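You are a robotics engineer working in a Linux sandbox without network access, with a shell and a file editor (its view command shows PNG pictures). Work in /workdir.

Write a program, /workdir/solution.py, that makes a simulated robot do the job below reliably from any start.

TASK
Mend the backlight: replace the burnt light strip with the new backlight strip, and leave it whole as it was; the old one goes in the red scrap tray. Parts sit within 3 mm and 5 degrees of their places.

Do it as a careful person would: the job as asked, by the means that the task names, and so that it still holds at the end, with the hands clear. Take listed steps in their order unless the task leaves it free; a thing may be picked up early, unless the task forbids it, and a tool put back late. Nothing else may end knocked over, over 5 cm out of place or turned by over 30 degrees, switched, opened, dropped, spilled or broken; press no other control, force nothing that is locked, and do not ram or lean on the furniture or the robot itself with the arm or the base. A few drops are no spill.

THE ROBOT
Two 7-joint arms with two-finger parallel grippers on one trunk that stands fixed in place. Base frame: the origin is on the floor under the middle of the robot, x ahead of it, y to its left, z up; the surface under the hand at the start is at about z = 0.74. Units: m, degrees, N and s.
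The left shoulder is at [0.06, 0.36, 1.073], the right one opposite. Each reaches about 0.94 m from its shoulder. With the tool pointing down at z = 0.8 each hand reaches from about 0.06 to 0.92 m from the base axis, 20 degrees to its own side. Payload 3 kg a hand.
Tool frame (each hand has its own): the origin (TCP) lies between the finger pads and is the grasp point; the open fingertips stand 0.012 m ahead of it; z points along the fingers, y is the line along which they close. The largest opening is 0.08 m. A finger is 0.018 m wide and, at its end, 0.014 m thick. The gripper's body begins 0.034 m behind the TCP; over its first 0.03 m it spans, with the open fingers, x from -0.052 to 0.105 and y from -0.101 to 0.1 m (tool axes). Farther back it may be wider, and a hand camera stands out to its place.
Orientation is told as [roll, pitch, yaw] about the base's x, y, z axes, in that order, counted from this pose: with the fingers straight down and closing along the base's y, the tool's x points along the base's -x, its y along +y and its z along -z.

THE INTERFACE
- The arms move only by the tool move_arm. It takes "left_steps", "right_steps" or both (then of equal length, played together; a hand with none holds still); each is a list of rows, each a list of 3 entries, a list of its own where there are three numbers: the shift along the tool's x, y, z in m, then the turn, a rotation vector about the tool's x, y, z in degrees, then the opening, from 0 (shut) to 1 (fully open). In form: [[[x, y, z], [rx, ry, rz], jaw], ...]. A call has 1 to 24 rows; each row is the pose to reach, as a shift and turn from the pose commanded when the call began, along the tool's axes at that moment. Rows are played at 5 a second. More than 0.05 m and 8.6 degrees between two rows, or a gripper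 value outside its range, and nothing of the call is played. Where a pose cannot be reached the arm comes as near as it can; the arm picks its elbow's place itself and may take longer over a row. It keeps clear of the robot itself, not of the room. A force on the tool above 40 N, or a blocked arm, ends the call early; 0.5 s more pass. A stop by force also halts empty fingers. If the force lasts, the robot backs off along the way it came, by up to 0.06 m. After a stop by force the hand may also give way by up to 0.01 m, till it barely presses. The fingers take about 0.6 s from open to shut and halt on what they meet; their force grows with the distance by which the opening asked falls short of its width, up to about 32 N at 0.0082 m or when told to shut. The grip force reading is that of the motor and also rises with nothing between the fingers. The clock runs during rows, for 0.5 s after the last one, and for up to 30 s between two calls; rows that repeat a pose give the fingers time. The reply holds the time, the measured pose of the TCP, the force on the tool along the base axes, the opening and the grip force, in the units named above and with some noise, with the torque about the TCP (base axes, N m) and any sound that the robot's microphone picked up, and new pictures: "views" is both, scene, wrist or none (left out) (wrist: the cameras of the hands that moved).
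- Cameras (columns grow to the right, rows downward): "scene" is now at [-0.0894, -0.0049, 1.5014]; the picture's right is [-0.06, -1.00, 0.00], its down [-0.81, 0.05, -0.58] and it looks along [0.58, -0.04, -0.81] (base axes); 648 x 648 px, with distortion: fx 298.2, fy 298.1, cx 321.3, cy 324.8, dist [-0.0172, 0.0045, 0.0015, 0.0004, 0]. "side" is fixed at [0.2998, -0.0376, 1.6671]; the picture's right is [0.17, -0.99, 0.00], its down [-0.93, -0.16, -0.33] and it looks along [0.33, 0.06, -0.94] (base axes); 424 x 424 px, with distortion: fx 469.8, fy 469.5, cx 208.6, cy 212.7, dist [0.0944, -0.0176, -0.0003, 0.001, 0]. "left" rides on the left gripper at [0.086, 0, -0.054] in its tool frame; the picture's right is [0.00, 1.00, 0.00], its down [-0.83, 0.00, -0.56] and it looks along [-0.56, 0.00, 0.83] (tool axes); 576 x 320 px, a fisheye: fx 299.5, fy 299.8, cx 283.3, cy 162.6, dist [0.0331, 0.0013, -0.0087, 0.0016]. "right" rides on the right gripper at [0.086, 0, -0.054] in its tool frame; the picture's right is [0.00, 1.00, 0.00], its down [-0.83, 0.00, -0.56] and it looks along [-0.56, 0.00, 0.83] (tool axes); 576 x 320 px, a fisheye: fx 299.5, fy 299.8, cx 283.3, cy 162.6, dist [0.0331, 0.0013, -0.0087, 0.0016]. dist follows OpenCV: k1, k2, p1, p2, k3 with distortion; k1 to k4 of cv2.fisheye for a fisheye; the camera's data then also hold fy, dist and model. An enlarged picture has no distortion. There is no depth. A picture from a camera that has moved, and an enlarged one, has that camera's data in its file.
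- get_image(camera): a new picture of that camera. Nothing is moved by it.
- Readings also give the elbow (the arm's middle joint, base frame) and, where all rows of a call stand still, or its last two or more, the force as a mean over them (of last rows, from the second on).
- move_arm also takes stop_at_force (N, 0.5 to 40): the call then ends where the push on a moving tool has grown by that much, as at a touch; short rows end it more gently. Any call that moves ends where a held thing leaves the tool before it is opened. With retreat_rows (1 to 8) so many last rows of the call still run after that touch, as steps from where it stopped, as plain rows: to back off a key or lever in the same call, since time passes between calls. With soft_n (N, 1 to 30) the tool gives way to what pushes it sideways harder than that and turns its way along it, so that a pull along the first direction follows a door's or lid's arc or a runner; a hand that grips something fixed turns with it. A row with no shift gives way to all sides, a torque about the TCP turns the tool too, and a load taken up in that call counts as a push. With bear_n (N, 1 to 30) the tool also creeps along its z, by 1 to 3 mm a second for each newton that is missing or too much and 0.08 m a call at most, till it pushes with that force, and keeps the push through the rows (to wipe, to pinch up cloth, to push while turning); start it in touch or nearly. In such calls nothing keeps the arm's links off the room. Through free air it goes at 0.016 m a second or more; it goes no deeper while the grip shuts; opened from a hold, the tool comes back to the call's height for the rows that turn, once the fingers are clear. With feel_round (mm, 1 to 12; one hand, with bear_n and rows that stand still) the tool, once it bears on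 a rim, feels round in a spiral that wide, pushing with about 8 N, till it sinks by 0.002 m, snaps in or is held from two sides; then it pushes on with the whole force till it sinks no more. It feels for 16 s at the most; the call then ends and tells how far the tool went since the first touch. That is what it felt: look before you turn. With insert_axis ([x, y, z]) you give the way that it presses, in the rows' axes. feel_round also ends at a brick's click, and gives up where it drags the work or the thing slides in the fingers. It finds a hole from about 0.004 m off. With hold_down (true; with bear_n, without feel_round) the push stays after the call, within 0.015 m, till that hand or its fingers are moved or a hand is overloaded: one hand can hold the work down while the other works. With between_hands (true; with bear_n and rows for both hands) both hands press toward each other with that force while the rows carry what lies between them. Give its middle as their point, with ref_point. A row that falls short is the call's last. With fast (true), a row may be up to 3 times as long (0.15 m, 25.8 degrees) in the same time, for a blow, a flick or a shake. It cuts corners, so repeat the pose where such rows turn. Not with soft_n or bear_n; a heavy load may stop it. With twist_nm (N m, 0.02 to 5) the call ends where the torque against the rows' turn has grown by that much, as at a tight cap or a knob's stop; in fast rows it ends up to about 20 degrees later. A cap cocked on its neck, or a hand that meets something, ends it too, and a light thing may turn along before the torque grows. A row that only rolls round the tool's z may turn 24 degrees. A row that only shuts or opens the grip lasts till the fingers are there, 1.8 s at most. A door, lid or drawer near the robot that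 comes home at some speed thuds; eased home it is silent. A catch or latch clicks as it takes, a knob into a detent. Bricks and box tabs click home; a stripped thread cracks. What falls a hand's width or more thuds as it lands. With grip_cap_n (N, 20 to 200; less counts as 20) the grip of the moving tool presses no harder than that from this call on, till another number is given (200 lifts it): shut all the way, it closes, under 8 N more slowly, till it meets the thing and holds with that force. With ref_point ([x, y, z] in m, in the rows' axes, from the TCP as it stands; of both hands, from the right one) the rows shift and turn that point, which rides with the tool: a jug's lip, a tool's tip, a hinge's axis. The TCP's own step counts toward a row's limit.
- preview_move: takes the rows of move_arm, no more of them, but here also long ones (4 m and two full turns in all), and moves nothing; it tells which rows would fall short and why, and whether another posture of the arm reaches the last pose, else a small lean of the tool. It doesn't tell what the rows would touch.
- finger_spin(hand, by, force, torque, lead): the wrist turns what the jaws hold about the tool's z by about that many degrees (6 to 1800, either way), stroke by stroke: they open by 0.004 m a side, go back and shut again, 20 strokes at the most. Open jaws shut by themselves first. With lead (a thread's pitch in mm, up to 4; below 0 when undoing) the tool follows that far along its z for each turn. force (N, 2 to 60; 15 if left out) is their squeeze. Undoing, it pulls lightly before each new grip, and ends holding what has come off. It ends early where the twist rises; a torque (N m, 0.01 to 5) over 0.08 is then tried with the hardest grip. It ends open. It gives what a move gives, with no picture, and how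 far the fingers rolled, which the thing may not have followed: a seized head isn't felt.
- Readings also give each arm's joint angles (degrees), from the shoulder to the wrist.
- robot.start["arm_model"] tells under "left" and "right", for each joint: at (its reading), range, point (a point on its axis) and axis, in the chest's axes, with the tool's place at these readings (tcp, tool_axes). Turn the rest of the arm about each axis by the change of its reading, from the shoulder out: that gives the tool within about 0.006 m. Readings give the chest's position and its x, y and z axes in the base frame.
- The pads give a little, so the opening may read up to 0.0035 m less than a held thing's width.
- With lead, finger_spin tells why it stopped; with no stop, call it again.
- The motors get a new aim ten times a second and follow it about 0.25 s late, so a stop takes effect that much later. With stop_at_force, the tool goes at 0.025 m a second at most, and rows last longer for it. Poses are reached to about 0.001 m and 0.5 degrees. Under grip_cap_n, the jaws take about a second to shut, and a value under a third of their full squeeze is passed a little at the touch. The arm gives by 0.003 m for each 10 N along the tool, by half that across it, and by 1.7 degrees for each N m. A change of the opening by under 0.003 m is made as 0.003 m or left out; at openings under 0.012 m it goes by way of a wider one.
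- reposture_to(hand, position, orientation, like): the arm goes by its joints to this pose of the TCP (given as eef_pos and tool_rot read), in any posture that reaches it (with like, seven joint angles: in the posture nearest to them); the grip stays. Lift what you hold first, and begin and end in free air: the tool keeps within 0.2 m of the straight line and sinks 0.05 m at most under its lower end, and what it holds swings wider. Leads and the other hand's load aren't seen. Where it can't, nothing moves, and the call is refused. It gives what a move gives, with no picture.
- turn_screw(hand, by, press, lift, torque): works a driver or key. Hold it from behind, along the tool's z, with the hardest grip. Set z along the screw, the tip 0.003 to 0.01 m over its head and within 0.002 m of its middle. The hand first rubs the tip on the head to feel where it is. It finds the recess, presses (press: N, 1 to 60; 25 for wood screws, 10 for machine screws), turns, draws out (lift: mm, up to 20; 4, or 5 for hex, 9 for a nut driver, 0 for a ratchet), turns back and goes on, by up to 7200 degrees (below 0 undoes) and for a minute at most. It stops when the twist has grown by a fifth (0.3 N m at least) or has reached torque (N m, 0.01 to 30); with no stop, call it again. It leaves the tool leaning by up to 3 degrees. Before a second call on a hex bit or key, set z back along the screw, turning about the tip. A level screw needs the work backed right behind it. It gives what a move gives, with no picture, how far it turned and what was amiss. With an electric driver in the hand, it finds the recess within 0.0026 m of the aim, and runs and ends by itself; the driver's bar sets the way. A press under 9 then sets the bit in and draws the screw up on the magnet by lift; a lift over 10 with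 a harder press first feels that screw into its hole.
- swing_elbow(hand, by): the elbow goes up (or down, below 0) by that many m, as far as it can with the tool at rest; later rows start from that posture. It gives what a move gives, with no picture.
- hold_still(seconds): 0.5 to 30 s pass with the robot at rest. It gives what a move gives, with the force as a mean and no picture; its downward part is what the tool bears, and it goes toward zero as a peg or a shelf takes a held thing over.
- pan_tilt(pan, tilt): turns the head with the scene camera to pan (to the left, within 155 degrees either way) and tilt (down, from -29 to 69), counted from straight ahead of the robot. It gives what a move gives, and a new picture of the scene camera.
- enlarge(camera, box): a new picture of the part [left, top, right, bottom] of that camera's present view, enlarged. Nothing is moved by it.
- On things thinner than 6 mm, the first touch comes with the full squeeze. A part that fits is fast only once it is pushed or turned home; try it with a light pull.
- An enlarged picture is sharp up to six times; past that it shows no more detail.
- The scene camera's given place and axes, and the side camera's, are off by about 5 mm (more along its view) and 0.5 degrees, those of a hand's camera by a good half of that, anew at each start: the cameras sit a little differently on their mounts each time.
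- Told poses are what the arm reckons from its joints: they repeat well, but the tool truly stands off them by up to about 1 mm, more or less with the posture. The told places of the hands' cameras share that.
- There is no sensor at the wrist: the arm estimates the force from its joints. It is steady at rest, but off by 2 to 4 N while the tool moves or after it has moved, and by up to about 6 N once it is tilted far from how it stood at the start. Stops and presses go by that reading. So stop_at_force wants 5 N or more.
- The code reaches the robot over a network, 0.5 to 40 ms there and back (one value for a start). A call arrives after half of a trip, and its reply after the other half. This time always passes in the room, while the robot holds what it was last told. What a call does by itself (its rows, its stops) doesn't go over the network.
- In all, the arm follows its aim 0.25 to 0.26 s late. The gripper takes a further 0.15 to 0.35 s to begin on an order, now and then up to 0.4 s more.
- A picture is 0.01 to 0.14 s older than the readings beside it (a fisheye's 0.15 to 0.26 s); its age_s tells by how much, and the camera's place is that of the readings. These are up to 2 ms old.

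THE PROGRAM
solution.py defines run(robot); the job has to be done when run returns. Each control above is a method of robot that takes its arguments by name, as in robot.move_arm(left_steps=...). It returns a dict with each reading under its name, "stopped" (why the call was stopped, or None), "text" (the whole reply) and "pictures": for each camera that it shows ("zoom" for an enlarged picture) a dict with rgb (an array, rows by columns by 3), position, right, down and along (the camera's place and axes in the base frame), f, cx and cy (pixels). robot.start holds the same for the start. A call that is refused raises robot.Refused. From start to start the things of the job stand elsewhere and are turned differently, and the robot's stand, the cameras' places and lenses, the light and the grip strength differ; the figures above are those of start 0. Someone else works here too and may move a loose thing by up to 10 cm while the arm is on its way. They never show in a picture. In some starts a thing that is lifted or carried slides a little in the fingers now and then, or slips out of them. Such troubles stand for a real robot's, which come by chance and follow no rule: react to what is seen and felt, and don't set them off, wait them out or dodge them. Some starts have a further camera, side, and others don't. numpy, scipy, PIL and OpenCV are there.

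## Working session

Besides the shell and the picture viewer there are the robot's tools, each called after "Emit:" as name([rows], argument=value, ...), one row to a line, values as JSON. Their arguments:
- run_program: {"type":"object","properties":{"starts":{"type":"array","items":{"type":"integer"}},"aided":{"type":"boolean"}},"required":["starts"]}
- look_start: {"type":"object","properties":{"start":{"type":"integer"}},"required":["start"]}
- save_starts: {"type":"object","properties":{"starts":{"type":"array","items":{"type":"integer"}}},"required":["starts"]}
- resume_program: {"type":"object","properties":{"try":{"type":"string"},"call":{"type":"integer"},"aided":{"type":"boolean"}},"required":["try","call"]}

Start 0 reads:
clock: 0.0
left_eef_pos: [0.5753, 0.2311, 1.0265]
left_tool_rot: [0.0, 0.0, 0.1]
left_wrist_force: [0.0, 0.0, 0.0]
left_wrist_torque: [0.0, 0.0, 0.0]
left_gripper_width: 0.0801
left_grip_force: 0.1
left_joint angles: [8.4, 0.0, 5.6, 125.4, 0.0, 54.5, 14.1]
left_elbow: [0.14, 0.34, 1.389]
right_eef_pos: [0.4732, -0.272, 1.0035]
right_tool_rot: [0.0, 0.1, 0.0]
right_wrist_force: [0.0, 0.0, 0.0]
right_wrist_torque: [0.0, 0.0, 0.0]
right_gripper_width: 0.0801
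right_grip_force: 0.0
right_joint angles: [7.0, -16.4, 5.0, 147.2, 1.9, 49.3, 10.6]
right_elbow: [0.049, -0.3539, 1.3988]
chest position: [0.0001, 0.0, 1.0731]
chest axes: [[1.0, 0.0004, 0.0], [-0.0004, 1.0, 0.0], [0.0, 0.0, 1.0]]
head pan, tilt: [-3.7, 54.4]
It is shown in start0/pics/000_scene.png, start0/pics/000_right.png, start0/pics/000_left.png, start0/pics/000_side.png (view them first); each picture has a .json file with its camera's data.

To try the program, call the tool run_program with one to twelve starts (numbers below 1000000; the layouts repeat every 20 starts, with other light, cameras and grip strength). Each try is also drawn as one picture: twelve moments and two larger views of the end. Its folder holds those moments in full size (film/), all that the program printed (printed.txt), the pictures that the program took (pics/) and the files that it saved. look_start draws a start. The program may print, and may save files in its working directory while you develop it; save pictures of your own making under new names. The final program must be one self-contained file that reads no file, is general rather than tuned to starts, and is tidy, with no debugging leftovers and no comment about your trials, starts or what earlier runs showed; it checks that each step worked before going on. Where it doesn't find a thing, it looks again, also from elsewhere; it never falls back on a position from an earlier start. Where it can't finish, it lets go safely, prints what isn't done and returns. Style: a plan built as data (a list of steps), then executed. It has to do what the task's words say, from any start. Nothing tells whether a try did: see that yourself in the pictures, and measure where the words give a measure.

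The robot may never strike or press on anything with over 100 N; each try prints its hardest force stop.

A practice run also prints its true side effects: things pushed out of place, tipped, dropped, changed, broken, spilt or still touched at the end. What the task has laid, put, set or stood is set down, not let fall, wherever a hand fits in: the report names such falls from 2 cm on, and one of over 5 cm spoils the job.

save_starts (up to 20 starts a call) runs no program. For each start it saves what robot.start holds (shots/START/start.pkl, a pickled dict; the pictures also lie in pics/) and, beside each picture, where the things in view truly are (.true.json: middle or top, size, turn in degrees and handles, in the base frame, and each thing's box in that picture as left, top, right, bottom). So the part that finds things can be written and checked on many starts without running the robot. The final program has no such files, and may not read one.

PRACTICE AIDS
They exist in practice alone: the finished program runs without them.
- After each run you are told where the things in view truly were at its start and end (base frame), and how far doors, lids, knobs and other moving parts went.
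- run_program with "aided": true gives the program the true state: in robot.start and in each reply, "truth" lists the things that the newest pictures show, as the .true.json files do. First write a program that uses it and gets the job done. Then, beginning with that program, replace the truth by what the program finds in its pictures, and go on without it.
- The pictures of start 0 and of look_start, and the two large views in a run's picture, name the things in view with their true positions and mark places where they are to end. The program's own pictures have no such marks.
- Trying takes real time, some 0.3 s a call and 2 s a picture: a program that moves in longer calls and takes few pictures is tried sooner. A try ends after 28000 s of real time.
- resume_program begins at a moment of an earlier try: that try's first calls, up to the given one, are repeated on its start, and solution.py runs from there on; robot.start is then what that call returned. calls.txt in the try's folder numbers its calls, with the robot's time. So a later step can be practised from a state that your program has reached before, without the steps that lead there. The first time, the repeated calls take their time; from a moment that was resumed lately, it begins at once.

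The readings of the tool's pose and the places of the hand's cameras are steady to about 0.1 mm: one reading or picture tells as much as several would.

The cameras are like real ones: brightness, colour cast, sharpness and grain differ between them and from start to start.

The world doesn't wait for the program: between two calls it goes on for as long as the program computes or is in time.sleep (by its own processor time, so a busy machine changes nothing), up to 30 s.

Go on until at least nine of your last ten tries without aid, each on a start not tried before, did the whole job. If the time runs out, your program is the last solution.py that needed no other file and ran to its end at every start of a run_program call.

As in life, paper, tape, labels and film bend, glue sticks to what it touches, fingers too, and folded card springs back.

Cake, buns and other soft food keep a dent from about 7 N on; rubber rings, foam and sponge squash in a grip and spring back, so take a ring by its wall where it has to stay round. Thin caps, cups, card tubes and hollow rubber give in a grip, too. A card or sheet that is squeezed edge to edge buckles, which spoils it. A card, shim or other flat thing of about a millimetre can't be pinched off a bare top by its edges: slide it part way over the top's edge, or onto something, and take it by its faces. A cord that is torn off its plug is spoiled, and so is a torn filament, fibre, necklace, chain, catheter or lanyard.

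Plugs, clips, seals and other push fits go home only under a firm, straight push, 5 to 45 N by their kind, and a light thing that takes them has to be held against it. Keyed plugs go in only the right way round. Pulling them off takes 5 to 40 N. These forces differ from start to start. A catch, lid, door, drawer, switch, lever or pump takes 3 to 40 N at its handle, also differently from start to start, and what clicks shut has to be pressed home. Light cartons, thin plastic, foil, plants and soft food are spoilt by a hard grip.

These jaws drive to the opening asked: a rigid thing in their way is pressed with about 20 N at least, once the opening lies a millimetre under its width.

```bash
cd /workdir; ls -laR . | head -50; for f in start0/pics/*.json; do echo $f; cat $f; echo; done; nproc; free -g; python3 -V
```

```text
.:
total 16
drwxr-xr-x  4 agent agent 4096 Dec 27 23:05 .
drwxr-xr-x 22 root  root  4096 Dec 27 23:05 ..
drwxr-xr-x  2 agent agent 4096 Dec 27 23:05 pics
drwxr-xr-x  3 agent agent 4096 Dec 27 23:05 start0

./pics:
total 8
drwxr-xr-x 2 agent agent 4096 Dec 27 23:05 .
drwxr-xr-x 4 agent agent 4096 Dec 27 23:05 ..

./start0:
total 12
drwxr-xr-x 3 agent agent 4096 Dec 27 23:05 .
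drwxr-xr-x 4 agent agent 4096 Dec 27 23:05 ..
drwxr-xr-x 2 agent agent 4096 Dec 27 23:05 pics

./start0/pics:
total 1320
drwxr-xr-x 2 agent agent   4096 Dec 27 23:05 .
drwxr-xr-x 3 agent agent   4096 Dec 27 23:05 ..
-rw-r--r-- 1 agent agent    270 Jan  1  1970 000_left.json
-rw-r--r-- 1 agent agent 269825 Jan  1  1970 000_left.png
-rw-r--r-- 1 agent agent    270 Jan  1  1970 000_right.json
-rw-r--r-- 1 agent agent 284007 Jan  1  1970 000_right.png
-rw-r--r-- 1 agent agent    279 Jan  1  1970 000_scene.json
-rw-r--r-- 1 agent agent 509485 Jan  1  1970 000_scene.png
-rw-r--r-- 1 agent agent    277 Jan  1  1970 000_side.json
-rw-r--r-- 1 agent agent 255764 Jan  1  1970 000_side.png
start0/pics/000_left.json
{"position": [0.4884, 0.2302, 1.0818], "right": [-0.0025, 1.0, 0.0007], "down": [0.8279, 0.0016, 0.5609], "along": [0.5609, 0.002, -0.8279], "f": 299.5, "cx": 283.3, "cy": 162.6, "fy": 299.8, "dist": [0.0331, 0.0013, -0.0087, 0.0016], "model": "fisheye", "age_s": 0.238}
start0/pics/000_right.json
{"position": [0.3863, -0.2721, 1.0579], "right": [-0.0008, 1.0, 0.0004], "down": [0.829, 0.0004, 0.5592], "along": [0.5592, 0.0008, -0.829], "f": 299.5, "cx": 283.3, "cy": 162.6, "fy": 299.8, "dist": [0.0331, 0.0013, -0.0087, 0.0016], "model": "fisheye", "age_s": 0.205}
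start0/pics/000_scene.json
{"position": [-0.0894, -0.0049, 1.5014], "right": [-0.0644, -0.9979, 0.0], "down": [-0.8119, 0.0524, -0.5815], "along": [0.5803, -0.0375, -0.8135], "f": 298.2, "cx": 321.3, "cy": 324.8, "fy": 298.1, "dist": [-0.0172, 0.0045, 0.0015, 0.0004, 0], "model": "radial", "age_s": 0.043}
start0/pics/000_side.json
{"position": [0.2998, -0.0376, 1.6671], "right": [0.1703, -0.9854, 0.0], "down": [-0.9288, -0.1605, -0.3341], "along": [0.3292, 0.0569, -0.9425], "f": 469.8, "cx": 208.6, "cy": 212.7, "fy": 469.5, "dist": [0.0944, -0.0176, -0.0003, 0.001, 0], "model": "radial", "age_s": 0.023}
2
               total        used        free      shared  buff/cache   available
Mem:               3           0           3           0           0           3
Swap:              0           0           0
Python 3.13.15
```

View /workdir/start0/pics/000_scene.png

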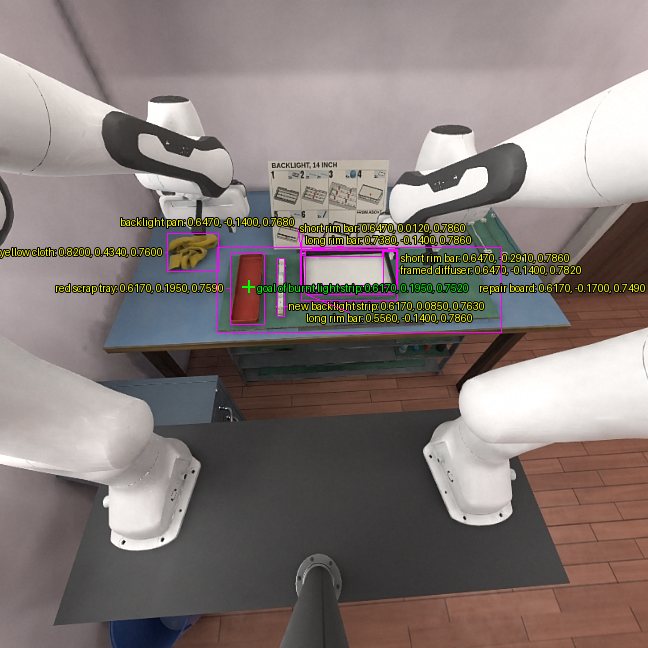

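View /workdir/start0/pics/000_right.png

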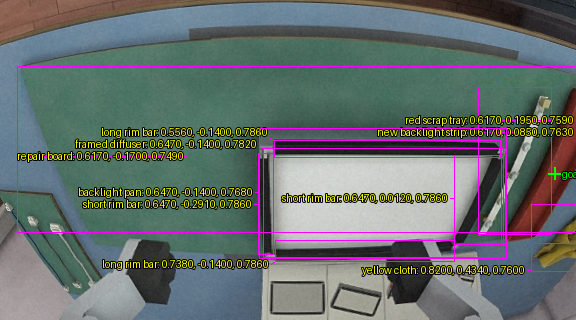

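View /workdir/start0/pics/000_left.png

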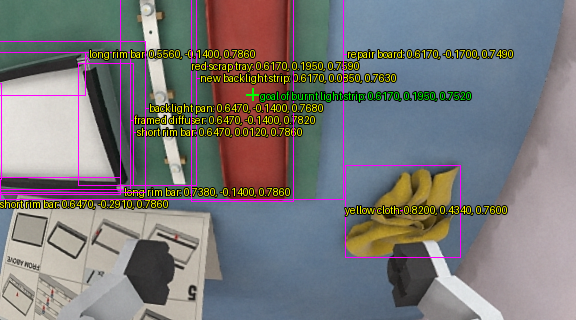

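View /workdir/start0/pics/000_side.png

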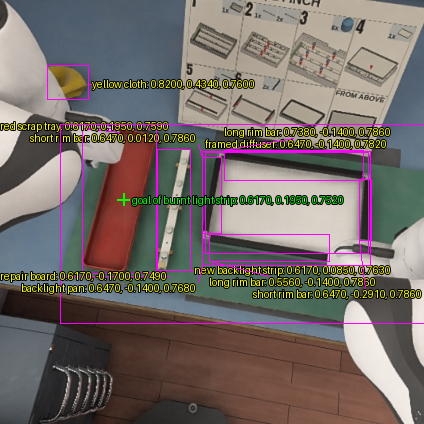

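Emit:
save_starts(starts=[0,1,2,3,4,5,6,7,8,9,10,11,12,13,14,15,16,17,18,19])

```text
shots/0: start.pkl, pics/000_scene.true.json, pics/000_right.true.json, pics/000_left.true.json, pics/000_side.true.json
shots/1: start.pkl, pics/000_scene.true.json, pics/000_right.true.json, pics/000_left.true.json, pics/000_side.true.json
shots/2: start.pkl, pics/000_scene.true.json, pics/000_right.true.json, pics/000_left.true.json, pics/000_side.true.json
shots/3: start.pkl, pics/000_scene.true.json, pics/000_right.true.json, pics/000_left.true.json, pics/000_side.true.json
shots/4: start.pkl, pics/000_scene.true.json, pics/000_right.true.json, pics/000_left.true.json, pics/000_side.true.json
shots/5: start.pkl, pics/000_scene.true.json, pics/000_right.true.json, pics/000_left.true.json, pics/000_side.true.json
shots/6: start.pkl, pics/000_scene.true.json, pics/000_right.true.json, pics/000_left.true.json, pics/000_side.true.json
shots/7: start.pkl, pics/000_scene.true.json, pics/000_right.true.json, pics/000_left.true.json, pics/000_side.true.json
shots/8: start.pkl, pics/000_scene.true.json, pics/000_right.true.json, pics/000_left.true.json, pics/000_side.true.json
shots/9: start.pkl, pics/000_scene.true.json, pics/000_right.true.json, pics/000_left.true.json, pics/000_side.true.json
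shots/10: start.pkl, pics/000_scene.true.json, pics/000_right.true.json, pics/000_left.true.json, pics/000_side.true.json
shots/11: start.pkl, pics/000_scene.true.json, pics/000_right.true.json, pics/000_left.true.json, pics/000_side.true.json
shots/12: start.pkl, pics/000_scene.true.json, pics/000_right.true.json, pics/000_left.true.json, pics/000_side.true.json
shots/13: start.pkl, pics/000_scene.true.json, pics/000_right.true.json, pics/000_left.true.json, pics/000_side.true.json
shots/14: start.pkl, pics/000_scene.true.json, pics/000_right.true.json, pics/000_left.true.json, pics/000_side.true.json
shots/15: start.pkl, pics/000_scene.true.json, pics/000_right.true.json, pics/000_left.true.json, pics/000_side.true.json
shots/16: start.pkl, pics/000_scene.true.json, pics/000_right.true.json, pics/000_left.true.json, pics/000_side.true.json
shots/17: start.pkl, pics/000_scene.true.json, pics/000_right.true.json, pics/000_left.true.json, pics/000_side.true.json
shots/18: start.pkl, pics/000_scene.true.json, pics/000_right.true.json, pics/000_left.true.json, pics/000_side.true.json
shots/19: start.pkl, pics/000_scene.true.json, pics/000_right.true.json, pics/000_left.true.json, pics/000_side.true.json
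```

```bash
cd /workdir; ls shots/0 shots/0/pics; cat shots/0/pics/000_scene.true.json; echo; python3 -c "
import pickle
d=pickle.load(open('shots/0/start.pkl','rb'))
for k,v in d.items():
    if k=='pictures':
        for c,p in v.items(): print(c,{a:(b.shape if a=='rgb' else b) for a,b in p.items()})
    else: print(k,':',v)
"
```

```text
shots/0:
pics
start.pkl

shots/0/pics:
000_left.json
000_left.png
000_left.true.json
000_right.json
000_right.png
000_right.true.json
000_scene.json
000_scene.png
000_scene.true.json
000_side.json
000_side.png
000_side.true.json
{"time_s": 0.0, "things": [{"name": "new backlight strip", "centre": [0.617, 0.085, 0.763], "size": [0.264, 0.017, 0.01], "yaw": 0.0, "tilt": 0, "foot_top_z": [0.758, 0.768], "box": [277, 258, 284, 316]}, {"name": "framed diffuser", "centre": [0.647, -0.14, 0.782], "size": [0.303, 0.183, 0.014], "yaw": -90.0, "tilt": 0, "foot_top_z": [0.775, 0.789], "box": [301, 250, 396, 292]}, {"name": "long rim bar", "centre": [0.556, -0.14, 0.786], "size": [0.28, 0.012, 0.012], "yaw": -90.0, "tilt": 0, "foot_top_z": [0.78, 0.792], "box": [306, 285, 392, 294]}, {"name": "long rim bar", "centre": [0.738, -0.14, 0.786], "size": [0.28, 0.012, 0.012], "yaw": -90.0, "tilt": 0, "foot_top_z": [0.78, 0.792], "box": [305, 249, 382, 256]}, {"name": "short rim bar", "centre": [0.647, 0.012, 0.786], "size": [0.012, 0.16, 0.012], "yaw": -90.0, "tilt": 0, "foot_top_z": [0.78, 0.792], "box": [300, 255, 305, 291]}, {"name": "short rim bar", "centre": [0.647, -0.291, 0.786], "size": [0.012, 0.16, 0.012], "yaw": -90.0, "tilt": 0, "foot_top_z": [0.78, 0.792], "box": [383, 251, 397, 287]}, {"name": "backlight scrap", "top": [0.617, 0.195, 0.752], "size": [0.079, 0.299], "yaw": -90.0}, {"name": "red scrap tray", "centre": [0.617, 0.195, 0.759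], "size": [0.085, 0.305, 0.022], "yaw": -90.0, "tilt": 0, "foot_top_z": [0.748, 0.77], "box": [230, 253, 264, 324]}, {"name": "repair board", "centre": [0.617, -0.17, 0.749], "size": [0.9, 0.34, 0.018], "yaw": -90.0, "tilt": 0, "foot_top_z": [0.74, 0.758], "box": [217, 247, 501, 332]}, {"name": "backlight pan", "centre": [0.647, -0.14, 0.768], "size": [0.31, 0.19, 0.041], "yaw": -90.0, "tilt": 0, "foot_top_z": [0.748, 0.789], "box": [301, 249, 397, 300]}, {"name": "yellow cloth", "centre": [0.82, 0.434, 0.76], "corners": [[0.727, 0.504, 0.741], [0.747, 0.402, 0.749], [0.882, 0.339, 0.741], [0.861, 0.514, 0.762]], "top_z": 0.798, "own_corners": [[0.727, 0.504, 0.741], [0.762, 0.402, 0.741], [0.882, 0.339, 0.741], [0.813, 0.52, 0.758]], "lies_open": 0.22, "box": [167, 233, 218, 271]}]}
stopped : None
text : clock: 0.0
left_eef_pos: [0.5753, 0.2311, 1.0265]
left_tool_rot: [0.0, 0.0, 0.1]
left_wrist_force: [0.0, 0.0, 0.0]
left_wrist_torque: [0.0, 0.0, 0.0]
left_gripper_width: 0.0801
left_grip_force: 0.1
left_joint angles: [8.4, 0.0, 5.6, 125.4, 0.0, 54.5, 14.1]
left_elbow: [0.14, 0.34, 1.389]
right_eef_pos: [0.4732, -0.272, 1.0035]
right_tool_rot: [0.0, 0.1, 0.0]
right_wrist_force: [0.0, 0.0, 0.0]
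right_wrist_torque: [0.0, 0.0, 0.0]
right_gripper_width: 0.0801
right_grip_force: 0.0
right_joint angles: [7.0, -16.4, 5.0, 147.2, 1.9, 49.3, 10.6]
right_elbow: [0.049, -0.3539, 1.3988]
chest position: [0.0001, 0.0, 1.0731]
chest axes: [[1.0, 0.0004, 0.0], [-0.0004, 1.0, 0.0], [0.0, 0.0, 1.0]]
head pan, tilt: [-3.7, 54.4]
clock : 0.0
left_eef_pos : [0.5753, 0.2311, 1.0265]
left_tool_rot : [0.0, 0.0, 0.1]
left_wrist_force : [0.0, 0.0, 0.0]
left_wrist_torque : [0.0, 0.0, 0.0]
left_gripper_width : 0.0801
left_grip_force : 0.1
left_joint angles : [8.4, 0.0, 5.6, 125.4, 0.0, 54.5, 14.1]
left_elbow : [0.14, 0.34, 1.389]
right_eef_pos : [0.4732, -0.272, 1.0035]
right_tool_rot : [0.0, 0.1, 0.0]
right_wrist_force : [0.0, 0.0, 0.0]
right_wrist_torque : [0.0, 0.0, 0.0]
right_gripper_width : 0.0801
right_grip_force : 0.0
right_joint angles : [7.0, -16.4, 5.0, 147.2, 1.9, 49.3, 10.6]
right_elbow : [0.049, -0.3539, 1.3988]
chest position : [0.0001, 0.0, 1.0731]
chest axes : [[1.0, 0.0004, 0.0], [-0.0004, 1.0, 0.0], [0.0, 0.0, 1.0]]
head pan, tilt : [-3.7, 54.4]
scene {'position': array([-0.0894, -0.0049,  1.5014]), 'right': array([-0.0644, -0.9979,  0.    ]), 'down': array([-0.8119,  0.0524, -0.5815]), 'along': array([ 0.5803, -0.0375, -0.8135]), 'f': 298.2, 'cx': 321.3, 'cy': 324.8, 'fy': 298.1, 'dist': array([-0.0172,  0.0045,  0.0015,  0.0004,  0.    ]), 'model': 'radial', 'age_s': 0.043, 'rgb': (648, 648, 3)}
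right {'position': array([ 0.3863, -0.2721,  1.0579]), 'right': array([-8.e-04,  1.e+00,  4.e-04]), 'down': array([8.290e-01, 4.000e-04, 5.592e-01]), 'along': array([ 5.592e-01,  8.000e-04, -8.290e-01]), 'f': 299.5, 'cx': 283.3, 'cy': 162.6, 'fy': 299.8, 'dist': array([ 0.0331,  0.0013, -0.0087,  0.0016]), 'model': 'fisheye', 'age_s': 0.205, 'rgb': (320, 576, 3)}
left {'position': array([0.4884, 0.2302, 1.0818]), 'right': array([-2.5e-03,  1.0e+00,  7.0e-04]), 'down': array([0.8279, 0.0016, 0.5609]), 'along': array([ 0.5609,  0.002 , -0.8279]), 'f': 299.5, 'cx': 283.3, 'cy': 162.6, 'fy': 299.8, 'dist': array([ 0.0331,  0.0013, -0.0087,  0.0016]), 'model': 'fisheye', 'age_s': 0.238, 'rgb': (320, 576, 3)}
side {'position': array([ 0.2998, -0.0376,  1.6671]), 'right': array([ 0.1703, -0.9854,  0.    ]), 'down': array([-0.9288, -0.1605, -0.3341]), 'along': array([ 0.3292,  0.0569, -0.9425]), 'f': 469.8, 'cx': 208.6, 'cy': 212.7, 'fy': 469.5, 'dist': array([ 0.0944, -0.0176, -0.0003,  0.001 ,  0.    ]), 'model': 'radial', 'age_s': 0.023, 'rgb': (424, 424, 3)}
arm_model : {'left': {'at': [8.44, 0.02, 5.63, 125.42, -0.03, 54.52, 14.12], 'range': [[-164.0, 164.0], [-99.0, 99.0], [-164.0, 164.0], [6.0, 174.0], [-164.0, 164.0], [-33.0, 179.0], [-209.0, 119.0]], 'point': [[0.06, 0.36, 0.0], [0.06, 0.36, 0.0], [0.0601, 0.36, 0.316], [0.1401, 0.3399, 0.316], [0.49, 0.2523, 0.1605], [0.49, 0.2523, 0.1605], [0.5754, 0.2309, 0.0536]], 'axis': [[0.0, 0.0, -1.0], [0.1467, 0.9892, 0.0], [-0.0003, 0.0, -1.0], [0.243, 0.97, 0.0], [-0.7903, 0.198, 0.5798], [0.2433, 0.97, 0.0004], [-0.0008, -0.0002, 1.0]], 'slides': [False, False, False, False, False, False, False], 'tcp': [0.5755, 0.2309, -0.0464], 'tool_axes': [[-1.0, -0.0007, -0.0008], [-0.0007, 1.0, 0.0002], [0.0008, 0.0002, -1.0]]}, 'right':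 {'at': [7.03, -16.43, 4.96, 147.2, 1.9, 49.27, 10.59], 'range': [[-164.0, 164.0], [-99.0, 99.0], [-164.0, 164.0], [6.0, 174.0], [-164.0, 164.0], [-33.0, 179.0], [-209.0, 119.0]], 'point': [[0.06, -0.36, 0.0], [0.06, -0.36, 0.0], [-0.0287, -0.3709, 0.3031], [0.0487, -0.3542, 0.3263], [0.3868, -0.2884, 0.1378], [0.3868, -0.2884, 0.1378], [0.4732, -0.2722, 0.0307]], 'axis': [[0.0, 0.0, 1.0], [-0.1223, 0.9925, 0.0], [-0.2808, -0.0346, 0.9592], [-0.2041, 0.9786, -0.0245], [0.744, 0.1389, -0.6536], [-0.1829, 0.9831, 0.0007], [-0.0015, 0.0004, -1.0]], 'slides': [False, False, False, False, False, False, False], 'tcp': [0.4731, -0.2722, -0.0693], 'tool_axes': [[-1.0, 0.001, 0.0015], [0.001, 1.0, 0.0004], [-0.0015, 0.0004, -1.0]]}}
```

```bash
cd /workdir; cat > lst.py <<'E'
import json,glob,pickle
for s in range(20):
    th={}
    for f in glob.glob(f'shots/{s}/pics/*.true.json'):
        for t in json.load(open(f))['things']:
            th[(t['name'],tuple(t.get('centre',t.get('top'))))]=t
    d=pickle.load(open(f'shots/{s}/start.pkl','rb'))
    print('==',s,list(d['pictures']),d['left_eef_pos'],d['right_eef_pos'],d['chest position'],d['chest axes'][0],d['head pan, tilt'])
    for k in sorted(th):
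        t=th[k]; print('   ',k[0],k[1],t.get('size'),t.get('yaw'),t.get('foot_top_z'))
E
python3 lst.py
```

```text
== 0 ['scene', 'right', 'left', 'side'] [0.5753, 0.2311, 1.0265] [0.4732, -0.272, 1.0035] [0.0001, 0.0, 1.0731] [1.0, 0.0004, 0.0] [-3.7, 54.4]
    backlight pan (0.647, -0.14, 0.768) [0.31, 0.19, 0.041] -90.0 [0.748, 0.789]
    backlight scrap (0.617, 0.195, 0.752) [0.079, 0.299] -90.0 None
    framed diffuser (0.647, -0.14, 0.782) [0.303, 0.183, 0.014] -90.0 [0.775, 0.789]
    long rim bar (0.556, -0.14, 0.786) [0.28, 0.012, 0.012] -90.0 [0.78, 0.792]
    long rim bar (0.738, -0.14, 0.786) [0.28, 0.012, 0.012] -90.0 [0.78, 0.792]
    new backlight strip (0.617, 0.085, 0.763) [0.264, 0.017, 0.01] 0.0 [0.758, 0.768]
    red scrap tray (0.617, 0.195, 0.759) [0.085, 0.305, 0.022] -90.0 [0.748, 0.77]
    repair board (0.617, -0.17, 0.749) [0.9, 0.34, 0.018] -90.0 [0.74, 0.758]
    short rim bar (0.647, -0.291, 0.786) [0.012, 0.16, 0.012] -90.0 [0.78, 0.792]
    short rim bar (0.647, 0.012, 0.786) [0.012, 0.16, 0.012] -90.0 [0.78, 0.792]
    yellow cloth (0.82, 0.434, 0.76) None None None
== 1 ['scene', 'right', 'left', 'side'] [0.5466, 0.228, 1.0017] [0.5235, -0.2113, 1.0463] [-0.0003, 0.0, 1.073] [1.0, 0.0, 0.0] [6.9, 45.0]
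    backlight pan (0.597, -0.09, 0.768) [0.31, 0.19, 0.041] -90.0 [0.748, 0.789]
    backlight scrap (0.602, 0.211, 0.752) [0.079, 0.299] 88.0 None
    framed diffuser (0.597, -0.09, 0.782) [0.303, 0.183, 0.014] -90.0 [0.775, 0.789]
    leaflet (0.893, -0.078, 0.873) [0.42, 0.193, 0.265] -95.0 [0.74, 1.005]
    long rim bar (0.506, -0.09, 0.786) [0.28, 0.012, 0.012] -90.0 [0.78, 0.792]
    long rim bar (0.688, -0.09, 0.786) [0.28, 0.012, 0.012] -90.0 [0.78, 0.792]
    new backlight strip (0.567, 0.135, 0.763) [0.264, 0.017, 0.01] 0.0 [0.758, 0.768]
    red scrap tray (0.602, 0.211, 0.759) [0.085, 0.305, 0.022] 88.0 [0.748, 0.77]
    repair board (0.567, -0.12, 0.749) [0.9, 0.34, 0.018] -90.0 [0.74, 0.758]
    short rim bar (0.597, -0.241, 0.786) [0.012, 0.16, 0.012] -90.0 [0.78, 0.792]
    short rim bar (0.597, 0.061, 0.786) [0.012, 0.16, 0.012] -90.0 [0.78, 0.792]
    yellow cloth (0.77, 0.484, 0.76) None None None
== 2 ['scene', 'right', 'left', 'side'] [0.6347, 0.243, 1.0727] [0.5692, -0.1598, 1.0966] [-0.0001, -0.0001, 1.073] [1.0, 0.0, 0.0] [8.1, 51.7]
    backlight pan (0.497, -0.04, 0.768) [0.31, 0.19, 0.041] -90.0 [0.748, 0.789]
    backlight scrap (0.467, 0.295, 0.752) [0.079, 0.299] -90.0 None
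    framed diffuser (0.497, -0.04, 0.782) [0.303, 0.183, 0.014] -90.0 [0.775, 0.789]
    leaflet (0.756, -0.128, 0.873) [0.42, 0.193, 0.265] -88.0 [0.74, 1.005]
    long rim bar (0.406, -0.04, 0.786) [0.28, 0.012, 0.012] -90.0 [0.78, 0.792]
    long rim bar (0.588, -0.04, 0.786) [0.28, 0.012, 0.012] -90.0 [0.78, 0.792]
    new backlight strip (0.467, 0.185, 0.763) [0.264, 0.017, 0.01] 0.0 [0.758, 0.768]
    red scrap tray (0.467, 0.295, 0.759) [0.085, 0.305, 0.022] -90.0 [0.748, 0.77]
    repair board (0.467, -0.07, 0.749) [0.9, 0.34, 0.018] -90.0 [0.74, 0.758]
    short rim bar (0.497, -0.191, 0.786) [0.012, 0.16, 0.012] -90.0 [0.78, 0.792]
    short rim bar (0.497, 0.111, 0.786) [0.012, 0.16, 0.012] -90.0 [0.78, 0.792]
    yellow cloth (0.67, 0.534, 0.76) None None None
== 3 ['scene', 'right', 'left', 'side'] [0.5267, 0.2326, 1.0155] [0.4919, -0.1772, 1.0236] [0.0001, 0.0, 1.073] [1.0, 0.0, 0.0] [-5.4, 55.6]
    backlight pan (0.647, -0.09, 0.768) [0.31, 0.19, 0.041] -90.0 [0.748, 0.789]
    backlight scrap (0.617, 0.245, 0.752) [0.079, 0.299] -90.0 None
    framed diffuser (0.647, -0.09, 0.782) [0.303, 0.183, 0.014] -90.0 [0.775, 0.789]
    long rim bar (0.556, -0.09, 0.786) [0.28, 0.012, 0.012] -90.0 [0.78, 0.792]
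    long rim bar (0.738, -0.09, 0.786) [0.28, 0.012, 0.012] -90.0 [0.78, 0.792]
    new backlight strip (0.617, 0.135, 0.763) [0.264, 0.017, 0.01] 0.0 [0.758, 0.768]
    red scrap tray (0.617, 0.245, 0.759) [0.085, 0.305, 0.022] -90.0 [0.748, 0.77]
    repair board (0.617, -0.12, 0.749) [0.9, 0.34, 0.018] -90.0 [0.74, 0.758]
    short rim bar (0.647, -0.241, 0.786) [0.012, 0.16, 0.012] -90.0 [0.78, 0.792]
    short rim bar (0.647, 0.061, 0.786) [0.012, 0.16, 0.012] -90.0 [0.78, 0.792]
== 4 ['scene', 'right', 'left', 'side'] [0.5476, 0.1182, 0.9983] [0.5252, -0.2436, 1.061] [0.0, -0.0, 1.073] [1.0, 0.0, 0.0] [-12.4, 52.4]
    backlight pan (0.547, -0.14, 0.768) [0.31, 0.19, 0.041] -90.0 [0.748, 0.789]
    backlight scrap (0.517, 0.195, 0.752) [0.079, 0.299] -90.0 None
    framed diffuser (0.547, -0.14, 0.782) [0.303, 0.183, 0.014] -90.0 [0.775, 0.789]
    leaflet (0.824, -0.093, 0.873) [0.42, 0.193, 0.265] -90.0 [0.74, 1.005]
    long rim bar (0.456, -0.14, 0.786) [0.28, 0.012, 0.012] -90.0 [0.78, 0.792]
    long rim bar (0.638, -0.14, 0.786) [0.28, 0.012, 0.012] -90.0 [0.78, 0.792]
    new backlight strip (0.517, 0.085, 0.763) [0.264, 0.017, 0.01] 0.0 [0.758, 0.768]
    red scrap tray (0.517, 0.195, 0.759) [0.085, 0.305, 0.022] -90.0 [0.748, 0.77]
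    repair board (0.517, -0.17, 0.749) [0.9, 0.34, 0.018] -90.0 [0.74, 0.758]
    short rim bar (0.547, -0.291, 0.786) [0.012, 0.16, 0.012] -90.0 [0.78, 0.792]
    short rim bar (0.547, 0.011, 0.786) [0.012, 0.16, 0.012] -90.0 [0.78, 0.792]
    yellow cloth (0.72, 0.434, 0.76) None None None
== 5 ['scene', 'right', 'left', 'side'] [0.577, 0.1191, 1.0504] [0.4308, -0.3045, 1.0107] [0.0001, 0.0003, 1.0729] [1.0, 0.0004, 0.0] [-3.3, 52.9]
    backlight pan (0.547, -0.14, 0.768) [0.31, 0.19, 0.041] -90.0 [0.748, 0.789]
    backlight scrap (0.517, 0.195, 0.752) [0.079, 0.299] -90.0 None
    framed diffuser (0.547, -0.14, 0.782) [0.303, 0.183, 0.014] -90.0 [0.775, 0.789]
    leaflet (0.811, -0.156, 0.873) [0.42, 0.193, 0.265] -90.0 [0.74, 1.005]
    long rim bar (0.456, -0.14, 0.786) [0.28, 0.012, 0.012] -90.0 [0.78, 0.792]
    long rim bar (0.638, -0.14, 0.786) [0.28, 0.012, 0.012] -90.0 [0.78, 0.792]
    new backlight strip (0.517, 0.085, 0.763) [0.264, 0.017, 0.01] 0.0 [0.758, 0.768]
    red scrap tray (0.517, 0.195, 0.759) [0.085, 0.305, 0.022] -90.0 [0.748, 0.77]
    repair board (0.517, -0.17, 0.749) [0.9, 0.34, 0.018] -90.0 [0.74, 0.758]
    short rim bar (0.547, -0.291, 0.786) [0.012, 0.16, 0.012] -90.0 [0.78, 0.792]
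    short rim bar (0.547, 0.011, 0.786) [0.012, 0.16, 0.012] -90.0 [0.78, 0.792]
== 6 ['scene', 'right', 'left', 'side'] [0.4911, 0.294, 1.0433] [0.6417, -0.228, 1.0667] [-0.0001, -0.0001, 1.0731] [1.0, 0.0004, 0.0] [3.4, 48.2]
    backlight pan (0.497, -0.04, 0.768) [0.31, 0.19, 0.041] -90.0 [0.748, 0.789]
    backlight scrap (0.467, 0.295, 0.752) [0.079, 0.299] -90.0 None
    framed diffuser (0.497, -0.04, 0.782) [0.303, 0.183, 0.014] -90.0 [0.775, 0.789]
    leaflet (0.791, -0.083, 0.873) [0.42, 0.193, 0.265] -86.0 [0.74, 1.005]
    long rim bar (0.406, -0.04, 0.786) [0.28, 0.012, 0.012] -90.0 [0.78, 0.792]
    long rim bar (0.588, -0.04, 0.786) [0.28, 0.012, 0.012] -90.0 [0.78, 0.792]
    new backlight strip (0.467, 0.185, 0.763) [0.264, 0.017, 0.01] 0.0 [0.758, 0.768]
    red scrap tray (0.467, 0.295, 0.759) [0.085, 0.305, 0.022] -90.0 [0.748, 0.77]
    repair board (0.467, -0.07, 0.749) [0.9, 0.34, 0.018] -90.0 [0.74, 0.758]
    short rim bar (0.497, -0.191, 0.786) [0.012, 0.16, 0.012] -90.0 [0.78, 0.792]
    short rim bar (0.497, 0.111, 0.786) [0.012, 0.16, 0.012] -90.0 [0.78, 0.792]
    yellow cloth (0.67, 0.534, 0.76) None None None
== 7 ['scene', 'right', 'left', 'side'] [0.5125, 0.2165, 1.0092] [0.6258, -0.2326, 1.0758] [-0.0, 0.0, 1.073] [1.0, 0.0004, 0.0] [4.0, 55.7]
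    backlight pan (0.547, -0.09, 0.768) [0.31, 0.19, 0.041] -90.0 [0.748, 0.789]
    backlight scrap (0.517, 0.245, 0.752) [0.079, 0.299] -90.0 None
    framed diffuser (0.547, -0.09, 0.782) [0.303, 0.183, 0.014] -90.0 [0.775, 0.789]
    leaflet (0.839, -0.03, 0.873) [0.42, 0.193, 0.265] -95.0 [0.74, 1.005]
    long rim bar (0.456, -0.09, 0.786) [0.28, 0.012, 0.012] -90.0 [0.78, 0.792]
    long rim bar (0.638, -0.09, 0.786) [0.28, 0.012, 0.012] -90.0 [0.78, 0.792]
    new backlight strip (0.517, 0.135, 0.763) [0.264, 0.017, 0.01] 0.0 [0.758, 0.768]
    red scrap tray (0.517, 0.245, 0.759) [0.085, 0.305, 0.022] -90.0 [0.748, 0.77]
    repair board (0.517, -0.12, 0.749) [0.9, 0.34, 0.018] -90.0 [0.74, 0.758]
    short rim bar (0.547, -0.241, 0.786) [0.012, 0.16, 0.012] -90.0 [0.78, 0.792]
    short rim bar (0.547, 0.061, 0.786) [0.012, 0.16, 0.012] -90.0 [0.78, 0.792]
    yellow cloth (0.72, 0.484, 0.76) None None None
== 8 ['scene', 'right', 'left', 'side'] [0.6414, 0.1735, 1.0463] [0.5294, -0.2719, 1.0065] [0.0001, 0.0, 1.073] [1.0, 0.0004, 0.0] [-4.7, 60.3]
    backlight pan (0.547, -0.14, 0.768) [0.31, 0.19, 0.041] -90.0 [0.748, 0.789]
    backlight scrap (0.517, 0.195, 0.752) [0.079, 0.299] -90.0 None
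    framed diffuser (0.547, -0.14, 0.782) [0.303, 0.183, 0.014] -90.0 [0.775, 0.789]
    leaflet (0.835, -0.169, 0.873) [0.42, 0.193, 0.265] -99.0 [0.74, 1.005]
    long rim bar (0.456, -0.14, 0.786) [0.28, 0.012, 0.012] -90.0 [0.78, 0.792]
    long rim bar (0.638, -0.14, 0.786) [0.28, 0.012, 0.012] -90.0 [0.78, 0.792]
    new backlight strip (0.517, 0.085, 0.763) [0.264, 0.017, 0.01] 0.0 [0.758, 0.768]
    red scrap tray (0.517, 0.195, 0.759) [0.085, 0.305, 0.022] -90.0 [0.748, 0.77]
    repair board (0.517, -0.17, 0.749) [0.9, 0.34, 0.018] -90.0 [0.74, 0.758]
    short rim bar (0.547, -0.291, 0.786) [0.012, 0.16, 0.012] -90.0 [0.78, 0.792]
    short rim bar (0.547, 0.011, 0.786) [0.012, 0.16, 0.012] -90.0 [0.78, 0.792]
    yellow cloth (0.72, 0.434, 0.76) None None None
== 9 ['scene', 'right', 'left', 'side'] [0.6386, 0.1993, 1.051] [0.5292, -0.1992, 1.0195] [0.0002, -0.0001, 1.073] [1.0, 0.0004, 0.0] [4.8, 49.9]
    backlight pan (0.547, -0.09, 0.768) [0.31, 0.19, 0.041] -90.0 [0.748, 0.789]
    backlight scrap (0.517, 0.245, 0.752) [0.079, 0.299] -90.0 None
    framed diffuser (0.547, -0.09, 0.782) [0.303, 0.183, 0.014] -90.0 [0.775, 0.789]
    leaflet (0.842, -0.119, 0.873) [0.42, 0.193, 0.265] -88.0 [0.74, 1.005]
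    long rim bar (0.456, -0.09, 0.786) [0.28, 0.012, 0.012] -90.0 [0.78, 0.792]
    long rim bar (0.638, -0.09, 0.786) [0.28, 0.012, 0.012] -90.0 [0.78, 0.792]
    new backlight strip (0.517, 0.135, 0.763) [0.264, 0.017, 0.01] 0.0 [0.758, 0.768]
    red scrap tray (0.517, 0.245, 0.759) [0.085, 0.305, 0.022] -90.0 [0.748, 0.77]
    repair board (0.517, -0.12, 0.749) [0.9, 0.34, 0.018] -90.0 [0.74, 0.758]
    short rim bar (0.547, -0.241, 0.786) [0.012, 0.16, 0.012] -90.0 [0.78, 0.792]
    short rim bar (0.547, 0.061, 0.786) [0.012, 0.16, 0.012] -90.0 [0.78, 0.792]
    yellow cloth (0.72, 0.484, 0.76) None None None
== 10 ['scene', 'right', 'left', 'side'] [0.607, 0.2933, 1.0362] [0.5032, -0.2511, 1.011] [-0.0, -0.0002, 1.073] [1.0, 0.0, 0.0] [-5.2, 43.5]
    backlight pan (0.547, -0.09, 0.768) [0.31, 0.19, 0.041] -90.0 [0.748, 0.789]
    backlight scrap (0.517, 0.245, 0.752) [0.079, 0.299] -90.0 None
    framed diffuser (0.547, -0.09, 0.782) [0.303, 0.183, 0.014] -90.0 [0.775, 0.789]
    leaflet (0.812, -0.171, 0.873) [0.42, 0.193, 0.265] -86.0 [0.74, 1.005]
    long rim bar (0.456, -0.09, 0.786) [0.28, 0.012, 0.012] -90.0 [0.78, 0.792]
    long rim bar (0.638, -0.09, 0.786) [0.28, 0.012, 0.012] -90.0 [0.78, 0.792]
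    new backlight strip (0.517, 0.135, 0.763) [0.264, 0.017, 0.01] 0.0 [0.758, 0.768]
    red scrap tray (0.517, 0.245, 0.759) [0.085, 0.305, 0.022] -90.0 [0.748, 0.77]
    repair board (0.517, -0.12, 0.749) [0.9, 0.34, 0.018] -90.0 [0.74, 0.758]
    short rim bar (0.547, -0.241, 0.786) [0.012, 0.16, 0.012] -90.0 [0.78, 0.792]
    short rim bar (0.547, 0.061, 0.786) [0.012, 0.16, 0.012] -90.0 [0.78, 0.792]
    yellow cloth (0.72, 0.484, 0.76) None None None
== 11 ['scene', 'right', 'left', 'side'] [0.5905, 0.1914, 1.0639] [0.4953, -0.1741, 1.0283] [-0.0, 0.0, 1.073] [1.0, 0.0, 0.0] [-10.4, 50.6]
    backlight pan (0.647, -0.09, 0.768) [0.31, 0.19, 0.041] -90.0 [0.748, 0.789]
    backlight scrap (0.617, 0.245, 0.752) [0.079, 0.299] -90.0 None
    framed diffuser (0.647, -0.09, 0.782) [0.303, 0.183, 0.014] -90.0 [0.775, 0.789]
    long rim bar (0.556, -0.09, 0.786) [0.28, 0.012, 0.012] -90.0 [0.78, 0.792]
    long rim bar (0.738, -0.09, 0.786) [0.28, 0.012, 0.012] -90.0 [0.78, 0.792]
    new backlight strip (0.617, 0.135, 0.763) [0.264, 0.017, 0.01] 0.0 [0.758, 0.768]
    red scrap tray (0.617, 0.245, 0.759) [0.085, 0.305, 0.022] -90.0 [0.748, 0.77]
    repair board (0.617, -0.12, 0.749) [0.9, 0.34, 0.018] -90.0 [0.74, 0.758]
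    short rim bar (0.647, -0.241, 0.786) [0.012, 0.16, 0.012] -90.0 [0.78, 0.792]
    short rim bar (0.647, 0.061, 0.786) [0.012, 0.16, 0.012] -90.0 [0.78, 0.792]
== 12 ['scene', 'right', 'left', 'side'] [0.5414, 0.1091, 1.0427] [0.516, -0.3625, 1.0152] [0.0001, 0.0, 1.0732] [1.0, 0.0004, 0.0] [-0.5, 44.9]
    backlight pan (0.547, -0.14, 0.768) [0.31, 0.19, 0.041] -90.0 [0.748, 0.789]
    backlight scrap (0.509, 0.172, 0.752) [0.079, 0.299] -98.0 None
    framed diffuser (0.547, -0.14, 0.782) [0.303, 0.183, 0.014] -90.0 [0.775, 0.789]
    leaflet (0.818, -0.254, 0.873) [0.42, 0.193, 0.265] -88.0 [0.74, 1.005]
    long rim bar (0.456, -0.14, 0.786) [0.28, 0.012, 0.012] -90.0 [0.78, 0.792]
    long rim bar (0.638, -0.14, 0.786) [0.28, 0.012, 0.012] -90.0 [0.78, 0.792]
    new backlight strip (0.517, 0.085, 0.763) [0.264, 0.017, 0.01] 0.0 [0.758, 0.768]
    red scrap tray (0.509, 0.172, 0.759) [0.085, 0.305, 0.022] -98.0 [0.748, 0.77]
    repair board (0.517, -0.17, 0.749) [0.9, 0.34, 0.018] -90.0 [0.74, 0.758]
    short rim bar (0.547, -0.291, 0.786) [0.012, 0.16, 0.012] -90.0 [0.78, 0.792]
    short rim bar (0.547, 0.011, 0.786) [0.012, 0.16, 0.012] -90.0 [0.78, 0.792]
    white lead plug (0.646, -0.693, 0.752) [0.009, 0.027, 0.02] 0.0 [0.748, 0.757]
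== 13 ['scene', 'right', 'left', 'side'] [0.569, 0.1923, 1.0081] [0.4943, -0.3365, 1.0573] [0.0, 0.0001, 1.073] [1.0, 0.0, 0.0] [-0.6, 51.4]
    backlight pan (0.547, -0.14, 0.768) [0.31, 0.19, 0.041] -90.0 [0.748, 0.789]
    backlight scrap (0.517, 0.195, 0.752) [0.079, 0.299] -90.0 None
    framed diffuser (0.547, -0.14, 0.782) [0.303, 0.183, 0.014] -90.0 [0.775, 0.789]
    leaflet (0.827, -0.112, 0.873) [0.42, 0.193, 0.265] -81.0 [0.74, 1.005]
    long rim bar (0.456, -0.14, 0.786) [0.28, 0.012, 0.012] -90.0 [0.78, 0.792]
    long rim bar (0.638, -0.14, 0.786) [0.28, 0.012, 0.012] -90.0 [0.78, 0.792]
    new backlight strip (0.517, 0.085, 0.763) [0.264, 0.017, 0.01] 0.0 [0.758, 0.768]
    red scrap tray (0.517, 0.195, 0.759) [0.085, 0.305, 0.022] -90.0 [0.748, 0.77]
    repair board (0.517, -0.17, 0.749) [0.9, 0.34, 0.018] -90.0 [0.74, 0.758]
    short rim bar (0.547, -0.291, 0.786) [0.012, 0.16, 0.012] -90.0 [0.78, 0.792]
    short rim bar (0.547, 0.011, 0.786) [0.012, 0.16, 0.012] -90.0 [0.78, 0.792]
    yellow cloth (0.72, 0.434, 0.76) None None None
== 14 ['scene', 'right', 'left', 'side'] [0.6326, 0.199, 1.071] [0.4683, -0.2676, 1.0282] [-0.0001, 0.0, 1.0729] [1.0, 0.0, 0.0] [-4.3, 46.5]
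    backlight pan (0.647, -0.19, 0.768) [0.31, 0.19, 0.041] -90.0 [0.748, 0.789]
    backlight scrap (0.617, 0.145, 0.752) [0.079, 0.299] -90.0 None
    framed diffuser (0.647, -0.19, 0.782) [0.303, 0.183, 0.014] -90.0 [0.775, 0.789]
    long rim bar (0.556, -0.19, 0.786) [0.28, 0.012, 0.012] -90.0 [0.78, 0.792]
    long rim bar (0.738, -0.19, 0.786) [0.28, 0.012, 0.012] -90.0 [0.78, 0.792]
    new backlight strip (0.617, 0.035, 0.763) [0.264, 0.017, 0.01] 0.0 [0.758, 0.768]
    red scrap tray (0.617, 0.145, 0.759) [0.085, 0.305, 0.022] -90.0 [0.748, 0.77]
    repair board (0.617, -0.22, 0.749) [0.9, 0.34, 0.018] -90.0 [0.74, 0.758]
    short rim bar (0.647, -0.341, 0.786) [0.012, 0.16, 0.012] -90.0 [0.78, 0.792]
    short rim bar (0.647, -0.039, 0.786) [0.012, 0.16, 0.012] -90.0 [0.78, 0.792]
    yellow cloth (0.82, 0.384, 0.76) None None None
== 15 ['scene', 'right', 'left', 'side'] [0.5868, 0.3047, 0.9937] [0.5376, -0.2232, 1.0976] [0.0, -0.0001, 1.0731] [1.0, 0.0, 0.0] [11.6, 44.0]
    backlight pan (0.497, -0.04, 0.768) [0.31, 0.19, 0.041] -90.0 [0.748, 0.789]
    backlight scrap (0.467, 0.295, 0.752) [0.079, 0.299] -90.0 None
    framed diffuser (0.497, -0.04, 0.782) [0.303, 0.183, 0.014] -90.0 [0.775, 0.789]
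    leaflet (0.781, -0.105, 0.873) [0.42, 0.193, 0.265] -81.0 [0.74, 1.005]
    long rim bar (0.406, -0.04, 0.786) [0.28, 0.012, 0.012] -90.0 [0.78, 0.792]
    long rim bar (0.588, -0.04, 0.786) [0.28, 0.012, 0.012] -90.0 [0.78, 0.792]
    new backlight strip (0.467, 0.185, 0.763) [0.264, 0.017, 0.01] 0.0 [0.758, 0.768]
    red scrap tray (0.467, 0.295, 0.759) [0.085, 0.305, 0.022] -90.0 [0.748, 0.77]
    repair board (0.467, -0.07, 0.749) [0.9, 0.34, 0.018] -90.0 [0.74, 0.758]
    short rim bar (0.497, -0.191, 0.786) [0.012, 0.16, 0.012] -90.0 [0.78, 0.792]
    short rim bar (0.497, 0.111, 0.786) [0.012, 0.16, 0.012] -90.0 [0.78, 0.792]
    yellow cloth (0.67, 0.534, 0.76) None None None
== 16 ['scene', 'right', 'left', 'side'] [0.6358, 0.2341, 1.0973] [0.5466, -0.2998, 1.0693] [-0.0001, -0.0, 1.0731] [1.0, 0.0, 0.0] [-4.8, 51.7]
    backlight pan (0.597, -0.14, 0.768) [0.31, 0.19, 0.041] -90.0 [0.748, 0.789]
    backlight scrap (0.567, 0.195, 0.752) [0.079, 0.299] -90.0 None
    framed diffuser (0.597, -0.14, 0.782) [0.303, 0.183, 0.014] -90.0 [0.775, 0.789]
    leaflet (0.859, -0.193, 0.873) [0.42, 0.193, 0.265] -94.0 [0.74, 1.005]
    long rim bar (0.506, -0.14, 0.786) [0.28, 0.012, 0.012] -90.0 [0.78, 0.792]
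    long rim bar (0.688, -0.14, 0.786) [0.28, 0.012, 0.012] -90.0 [0.78, 0.792]
    new backlight strip (0.567, 0.085, 0.763) [0.264, 0.017, 0.01] 0.0 [0.758, 0.768]
    red scrap tray (0.567, 0.195, 0.759) [0.085, 0.305, 0.022] -90.0 [0.748, 0.77]
    repair board (0.567, -0.17, 0.749) [0.9, 0.34, 0.018] -90.0 [0.74, 0.758]
    short rim bar (0.597, -0.291, 0.786) [0.012, 0.16, 0.012] -90.0 [0.78, 0.792]
    short rim bar (0.597, 0.011, 0.786) [0.012, 0.16, 0.012] -90.0 [0.78, 0.792]
    yellow cloth (0.77, 0.434, 0.76) None None None
== 17 ['scene', 'right', 'left', 'side'] [0.5806, 0.2673, 1.0491] [0.5526, -0.216, 1.0814] [0.0001, -0.0, 1.0731] [1.0, 0.0004, 0.0] [12.0, 47.6]
    backlight pan (0.497, -0.04, 0.768) [0.31, 0.19, 0.041] -90.0 [0.748, 0.789]
    backlight scrap (0.467, 0.295, 0.752) [0.079, 0.299] -90.0 None
    framed diffuser (0.497, -0.04, 0.782) [0.303, 0.183, 0.014] -90.0 [0.775, 0.789]
    leaflet (0.773, -0.146, 0.873) [0.42, 0.193, 0.265] -83.0 [0.74, 1.005]
    long rim bar (0.406, -0.04, 0.786) [0.28, 0.012, 0.012] -90.0 [0.78, 0.792]
    long rim bar (0.588, -0.04, 0.786) [0.28, 0.012, 0.012] -90.0 [0.78, 0.792]
    new backlight strip (0.467, 0.185, 0.763) [0.264, 0.017, 0.01] 0.0 [0.758, 0.768]
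    red scrap tray (0.467, 0.295, 0.759) [0.085, 0.305, 0.022] -90.0 [0.748, 0.77]
    repair board (0.467, -0.07, 0.749) [0.9, 0.34, 0.018] -90.0 [0.74, 0.758]
    short rim bar (0.497, -0.191, 0.786) [0.012, 0.16, 0.012] -90.0 [0.78, 0.792]
    short rim bar (0.497, 0.111, 0.786) [0.012, 0.16, 0.012] -90.0 [0.78, 0.792]
    yellow cloth (0.67, 0.534, 0.76) None None None
== 18 ['scene', 'right', 'left', 'side'] [0.6499, 0.1174, 1.0475] [0.5575, -0.3787, 1.0386] [0.0001, -0.0, 1.073] [1.0, 0.0004, 0.0] [1.2, 50.7]
    backlight pan (0.547, -0.14, 0.768) [0.31, 0.19, 0.041] -90.0 [0.748, 0.789]
    backlight scrap (0.517, 0.195, 0.752) [0.079, 0.299] -90.0 None
    framed diffuser (0.547, -0.14, 0.782) [0.303, 0.183, 0.014] -90.0 [0.775, 0.789]
    leaflet (0.833, -0.107, 0.873) [0.42, 0.193, 0.265] -80.0 [0.74, 1.005]
    long rim bar (0.456, -0.14, 0.786) [0.28, 0.012, 0.012] -90.0 [0.78, 0.792]
    long rim bar (0.638, -0.14, 0.786) [0.28, 0.012, 0.012] -90.0 [0.78, 0.792]
    new backlight strip (0.517, 0.085, 0.763) [0.264, 0.017, 0.01] 0.0 [0.758, 0.768]
    red scrap tray (0.517, 0.195, 0.759) [0.085, 0.305, 0.022] -90.0 [0.748, 0.77]
    repair board (0.517, -0.17, 0.749) [0.9, 0.34, 0.018] -90.0 [0.74, 0.758]
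    short rim bar (0.547, -0.291, 0.786) [0.012, 0.16, 0.012] -90.0 [0.78, 0.792]
    short rim bar (0.547, 0.011, 0.786) [0.012, 0.16, 0.012] -90.0 [0.78, 0.792]
    white lead plug (0.646, -0.693, 0.752) [0.009, 0.027, 0.02] 0.0 [0.748, 0.757]
    yellow cloth (0.72, 0.434, 0.76) None None None
== 19 ['scene', 'right', 'left', 'side'] [0.5414, 0.1801, 1.0372] [0.6084, -0.327, 1.0696] [0.0, -0.0001, 1.0729] [1.0, 0.0004, 0.0] [-12.1, 56.5]
    backlight pan (0.547, -0.14, 0.768) [0.31, 0.19, 0.041] -90.0 [0.748, 0.789]
    backlight scrap (0.517, 0.195, 0.752) [0.079, 0.299] -90.0 None
    framed diffuser (0.547, -0.14, 0.782) [0.303, 0.183, 0.014] -90.0 [0.775, 0.789]
    leaflet (0.844, -0.1, 0.873) [0.42, 0.193, 0.265] -80.0 [0.74, 1.005]
    long rim bar (0.456, -0.14, 0.786) [0.28, 0.012, 0.012] -90.0 [0.78, 0.792]
    long rim bar (0.638, -0.14, 0.786) [0.28, 0.012, 0.012] -90.0 [0.78, 0.792]
    new backlight strip (0.517, 0.085, 0.763) [0.264, 0.017, 0.01] 0.0 [0.758, 0.768]
    red scrap tray (0.517, 0.195, 0.759) [0.085, 0.305, 0.022] -90.0 [0.748, 0.77]
    repair board (0.517, -0.17, 0.749) [0.9, 0.34, 0.018] -90.0 [0.74, 0.758]
    short rim bar (0.547, -0.291, 0.786) [0.012, 0.16, 0.012] -90.0 [0.78, 0.792]
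    short rim bar (0.547, 0.011, 0.786) [0.012, 0.16, 0.012] -90.0 [0.78, 0.792]
    yellow cloth (0.72, 0.434, 0.76) None None None
```

```bash
cd /workdir; mkdir -p v; python3 -c "
from PIL import Image
import pickle
W=Image.new('RGB',(5*400,4*300))
for s in range(20):
    d=pickle.load(open(f'shots/{s}/start.pkl','rb'))
    im=Image.fromarray(d['pictures']['scene']['rgb']).crop((124,110,524,410))
    W.paste(im,((s%5)*400,(s//5)*300))
W.save('v/all.png')
"
```

```text
(no output)
```

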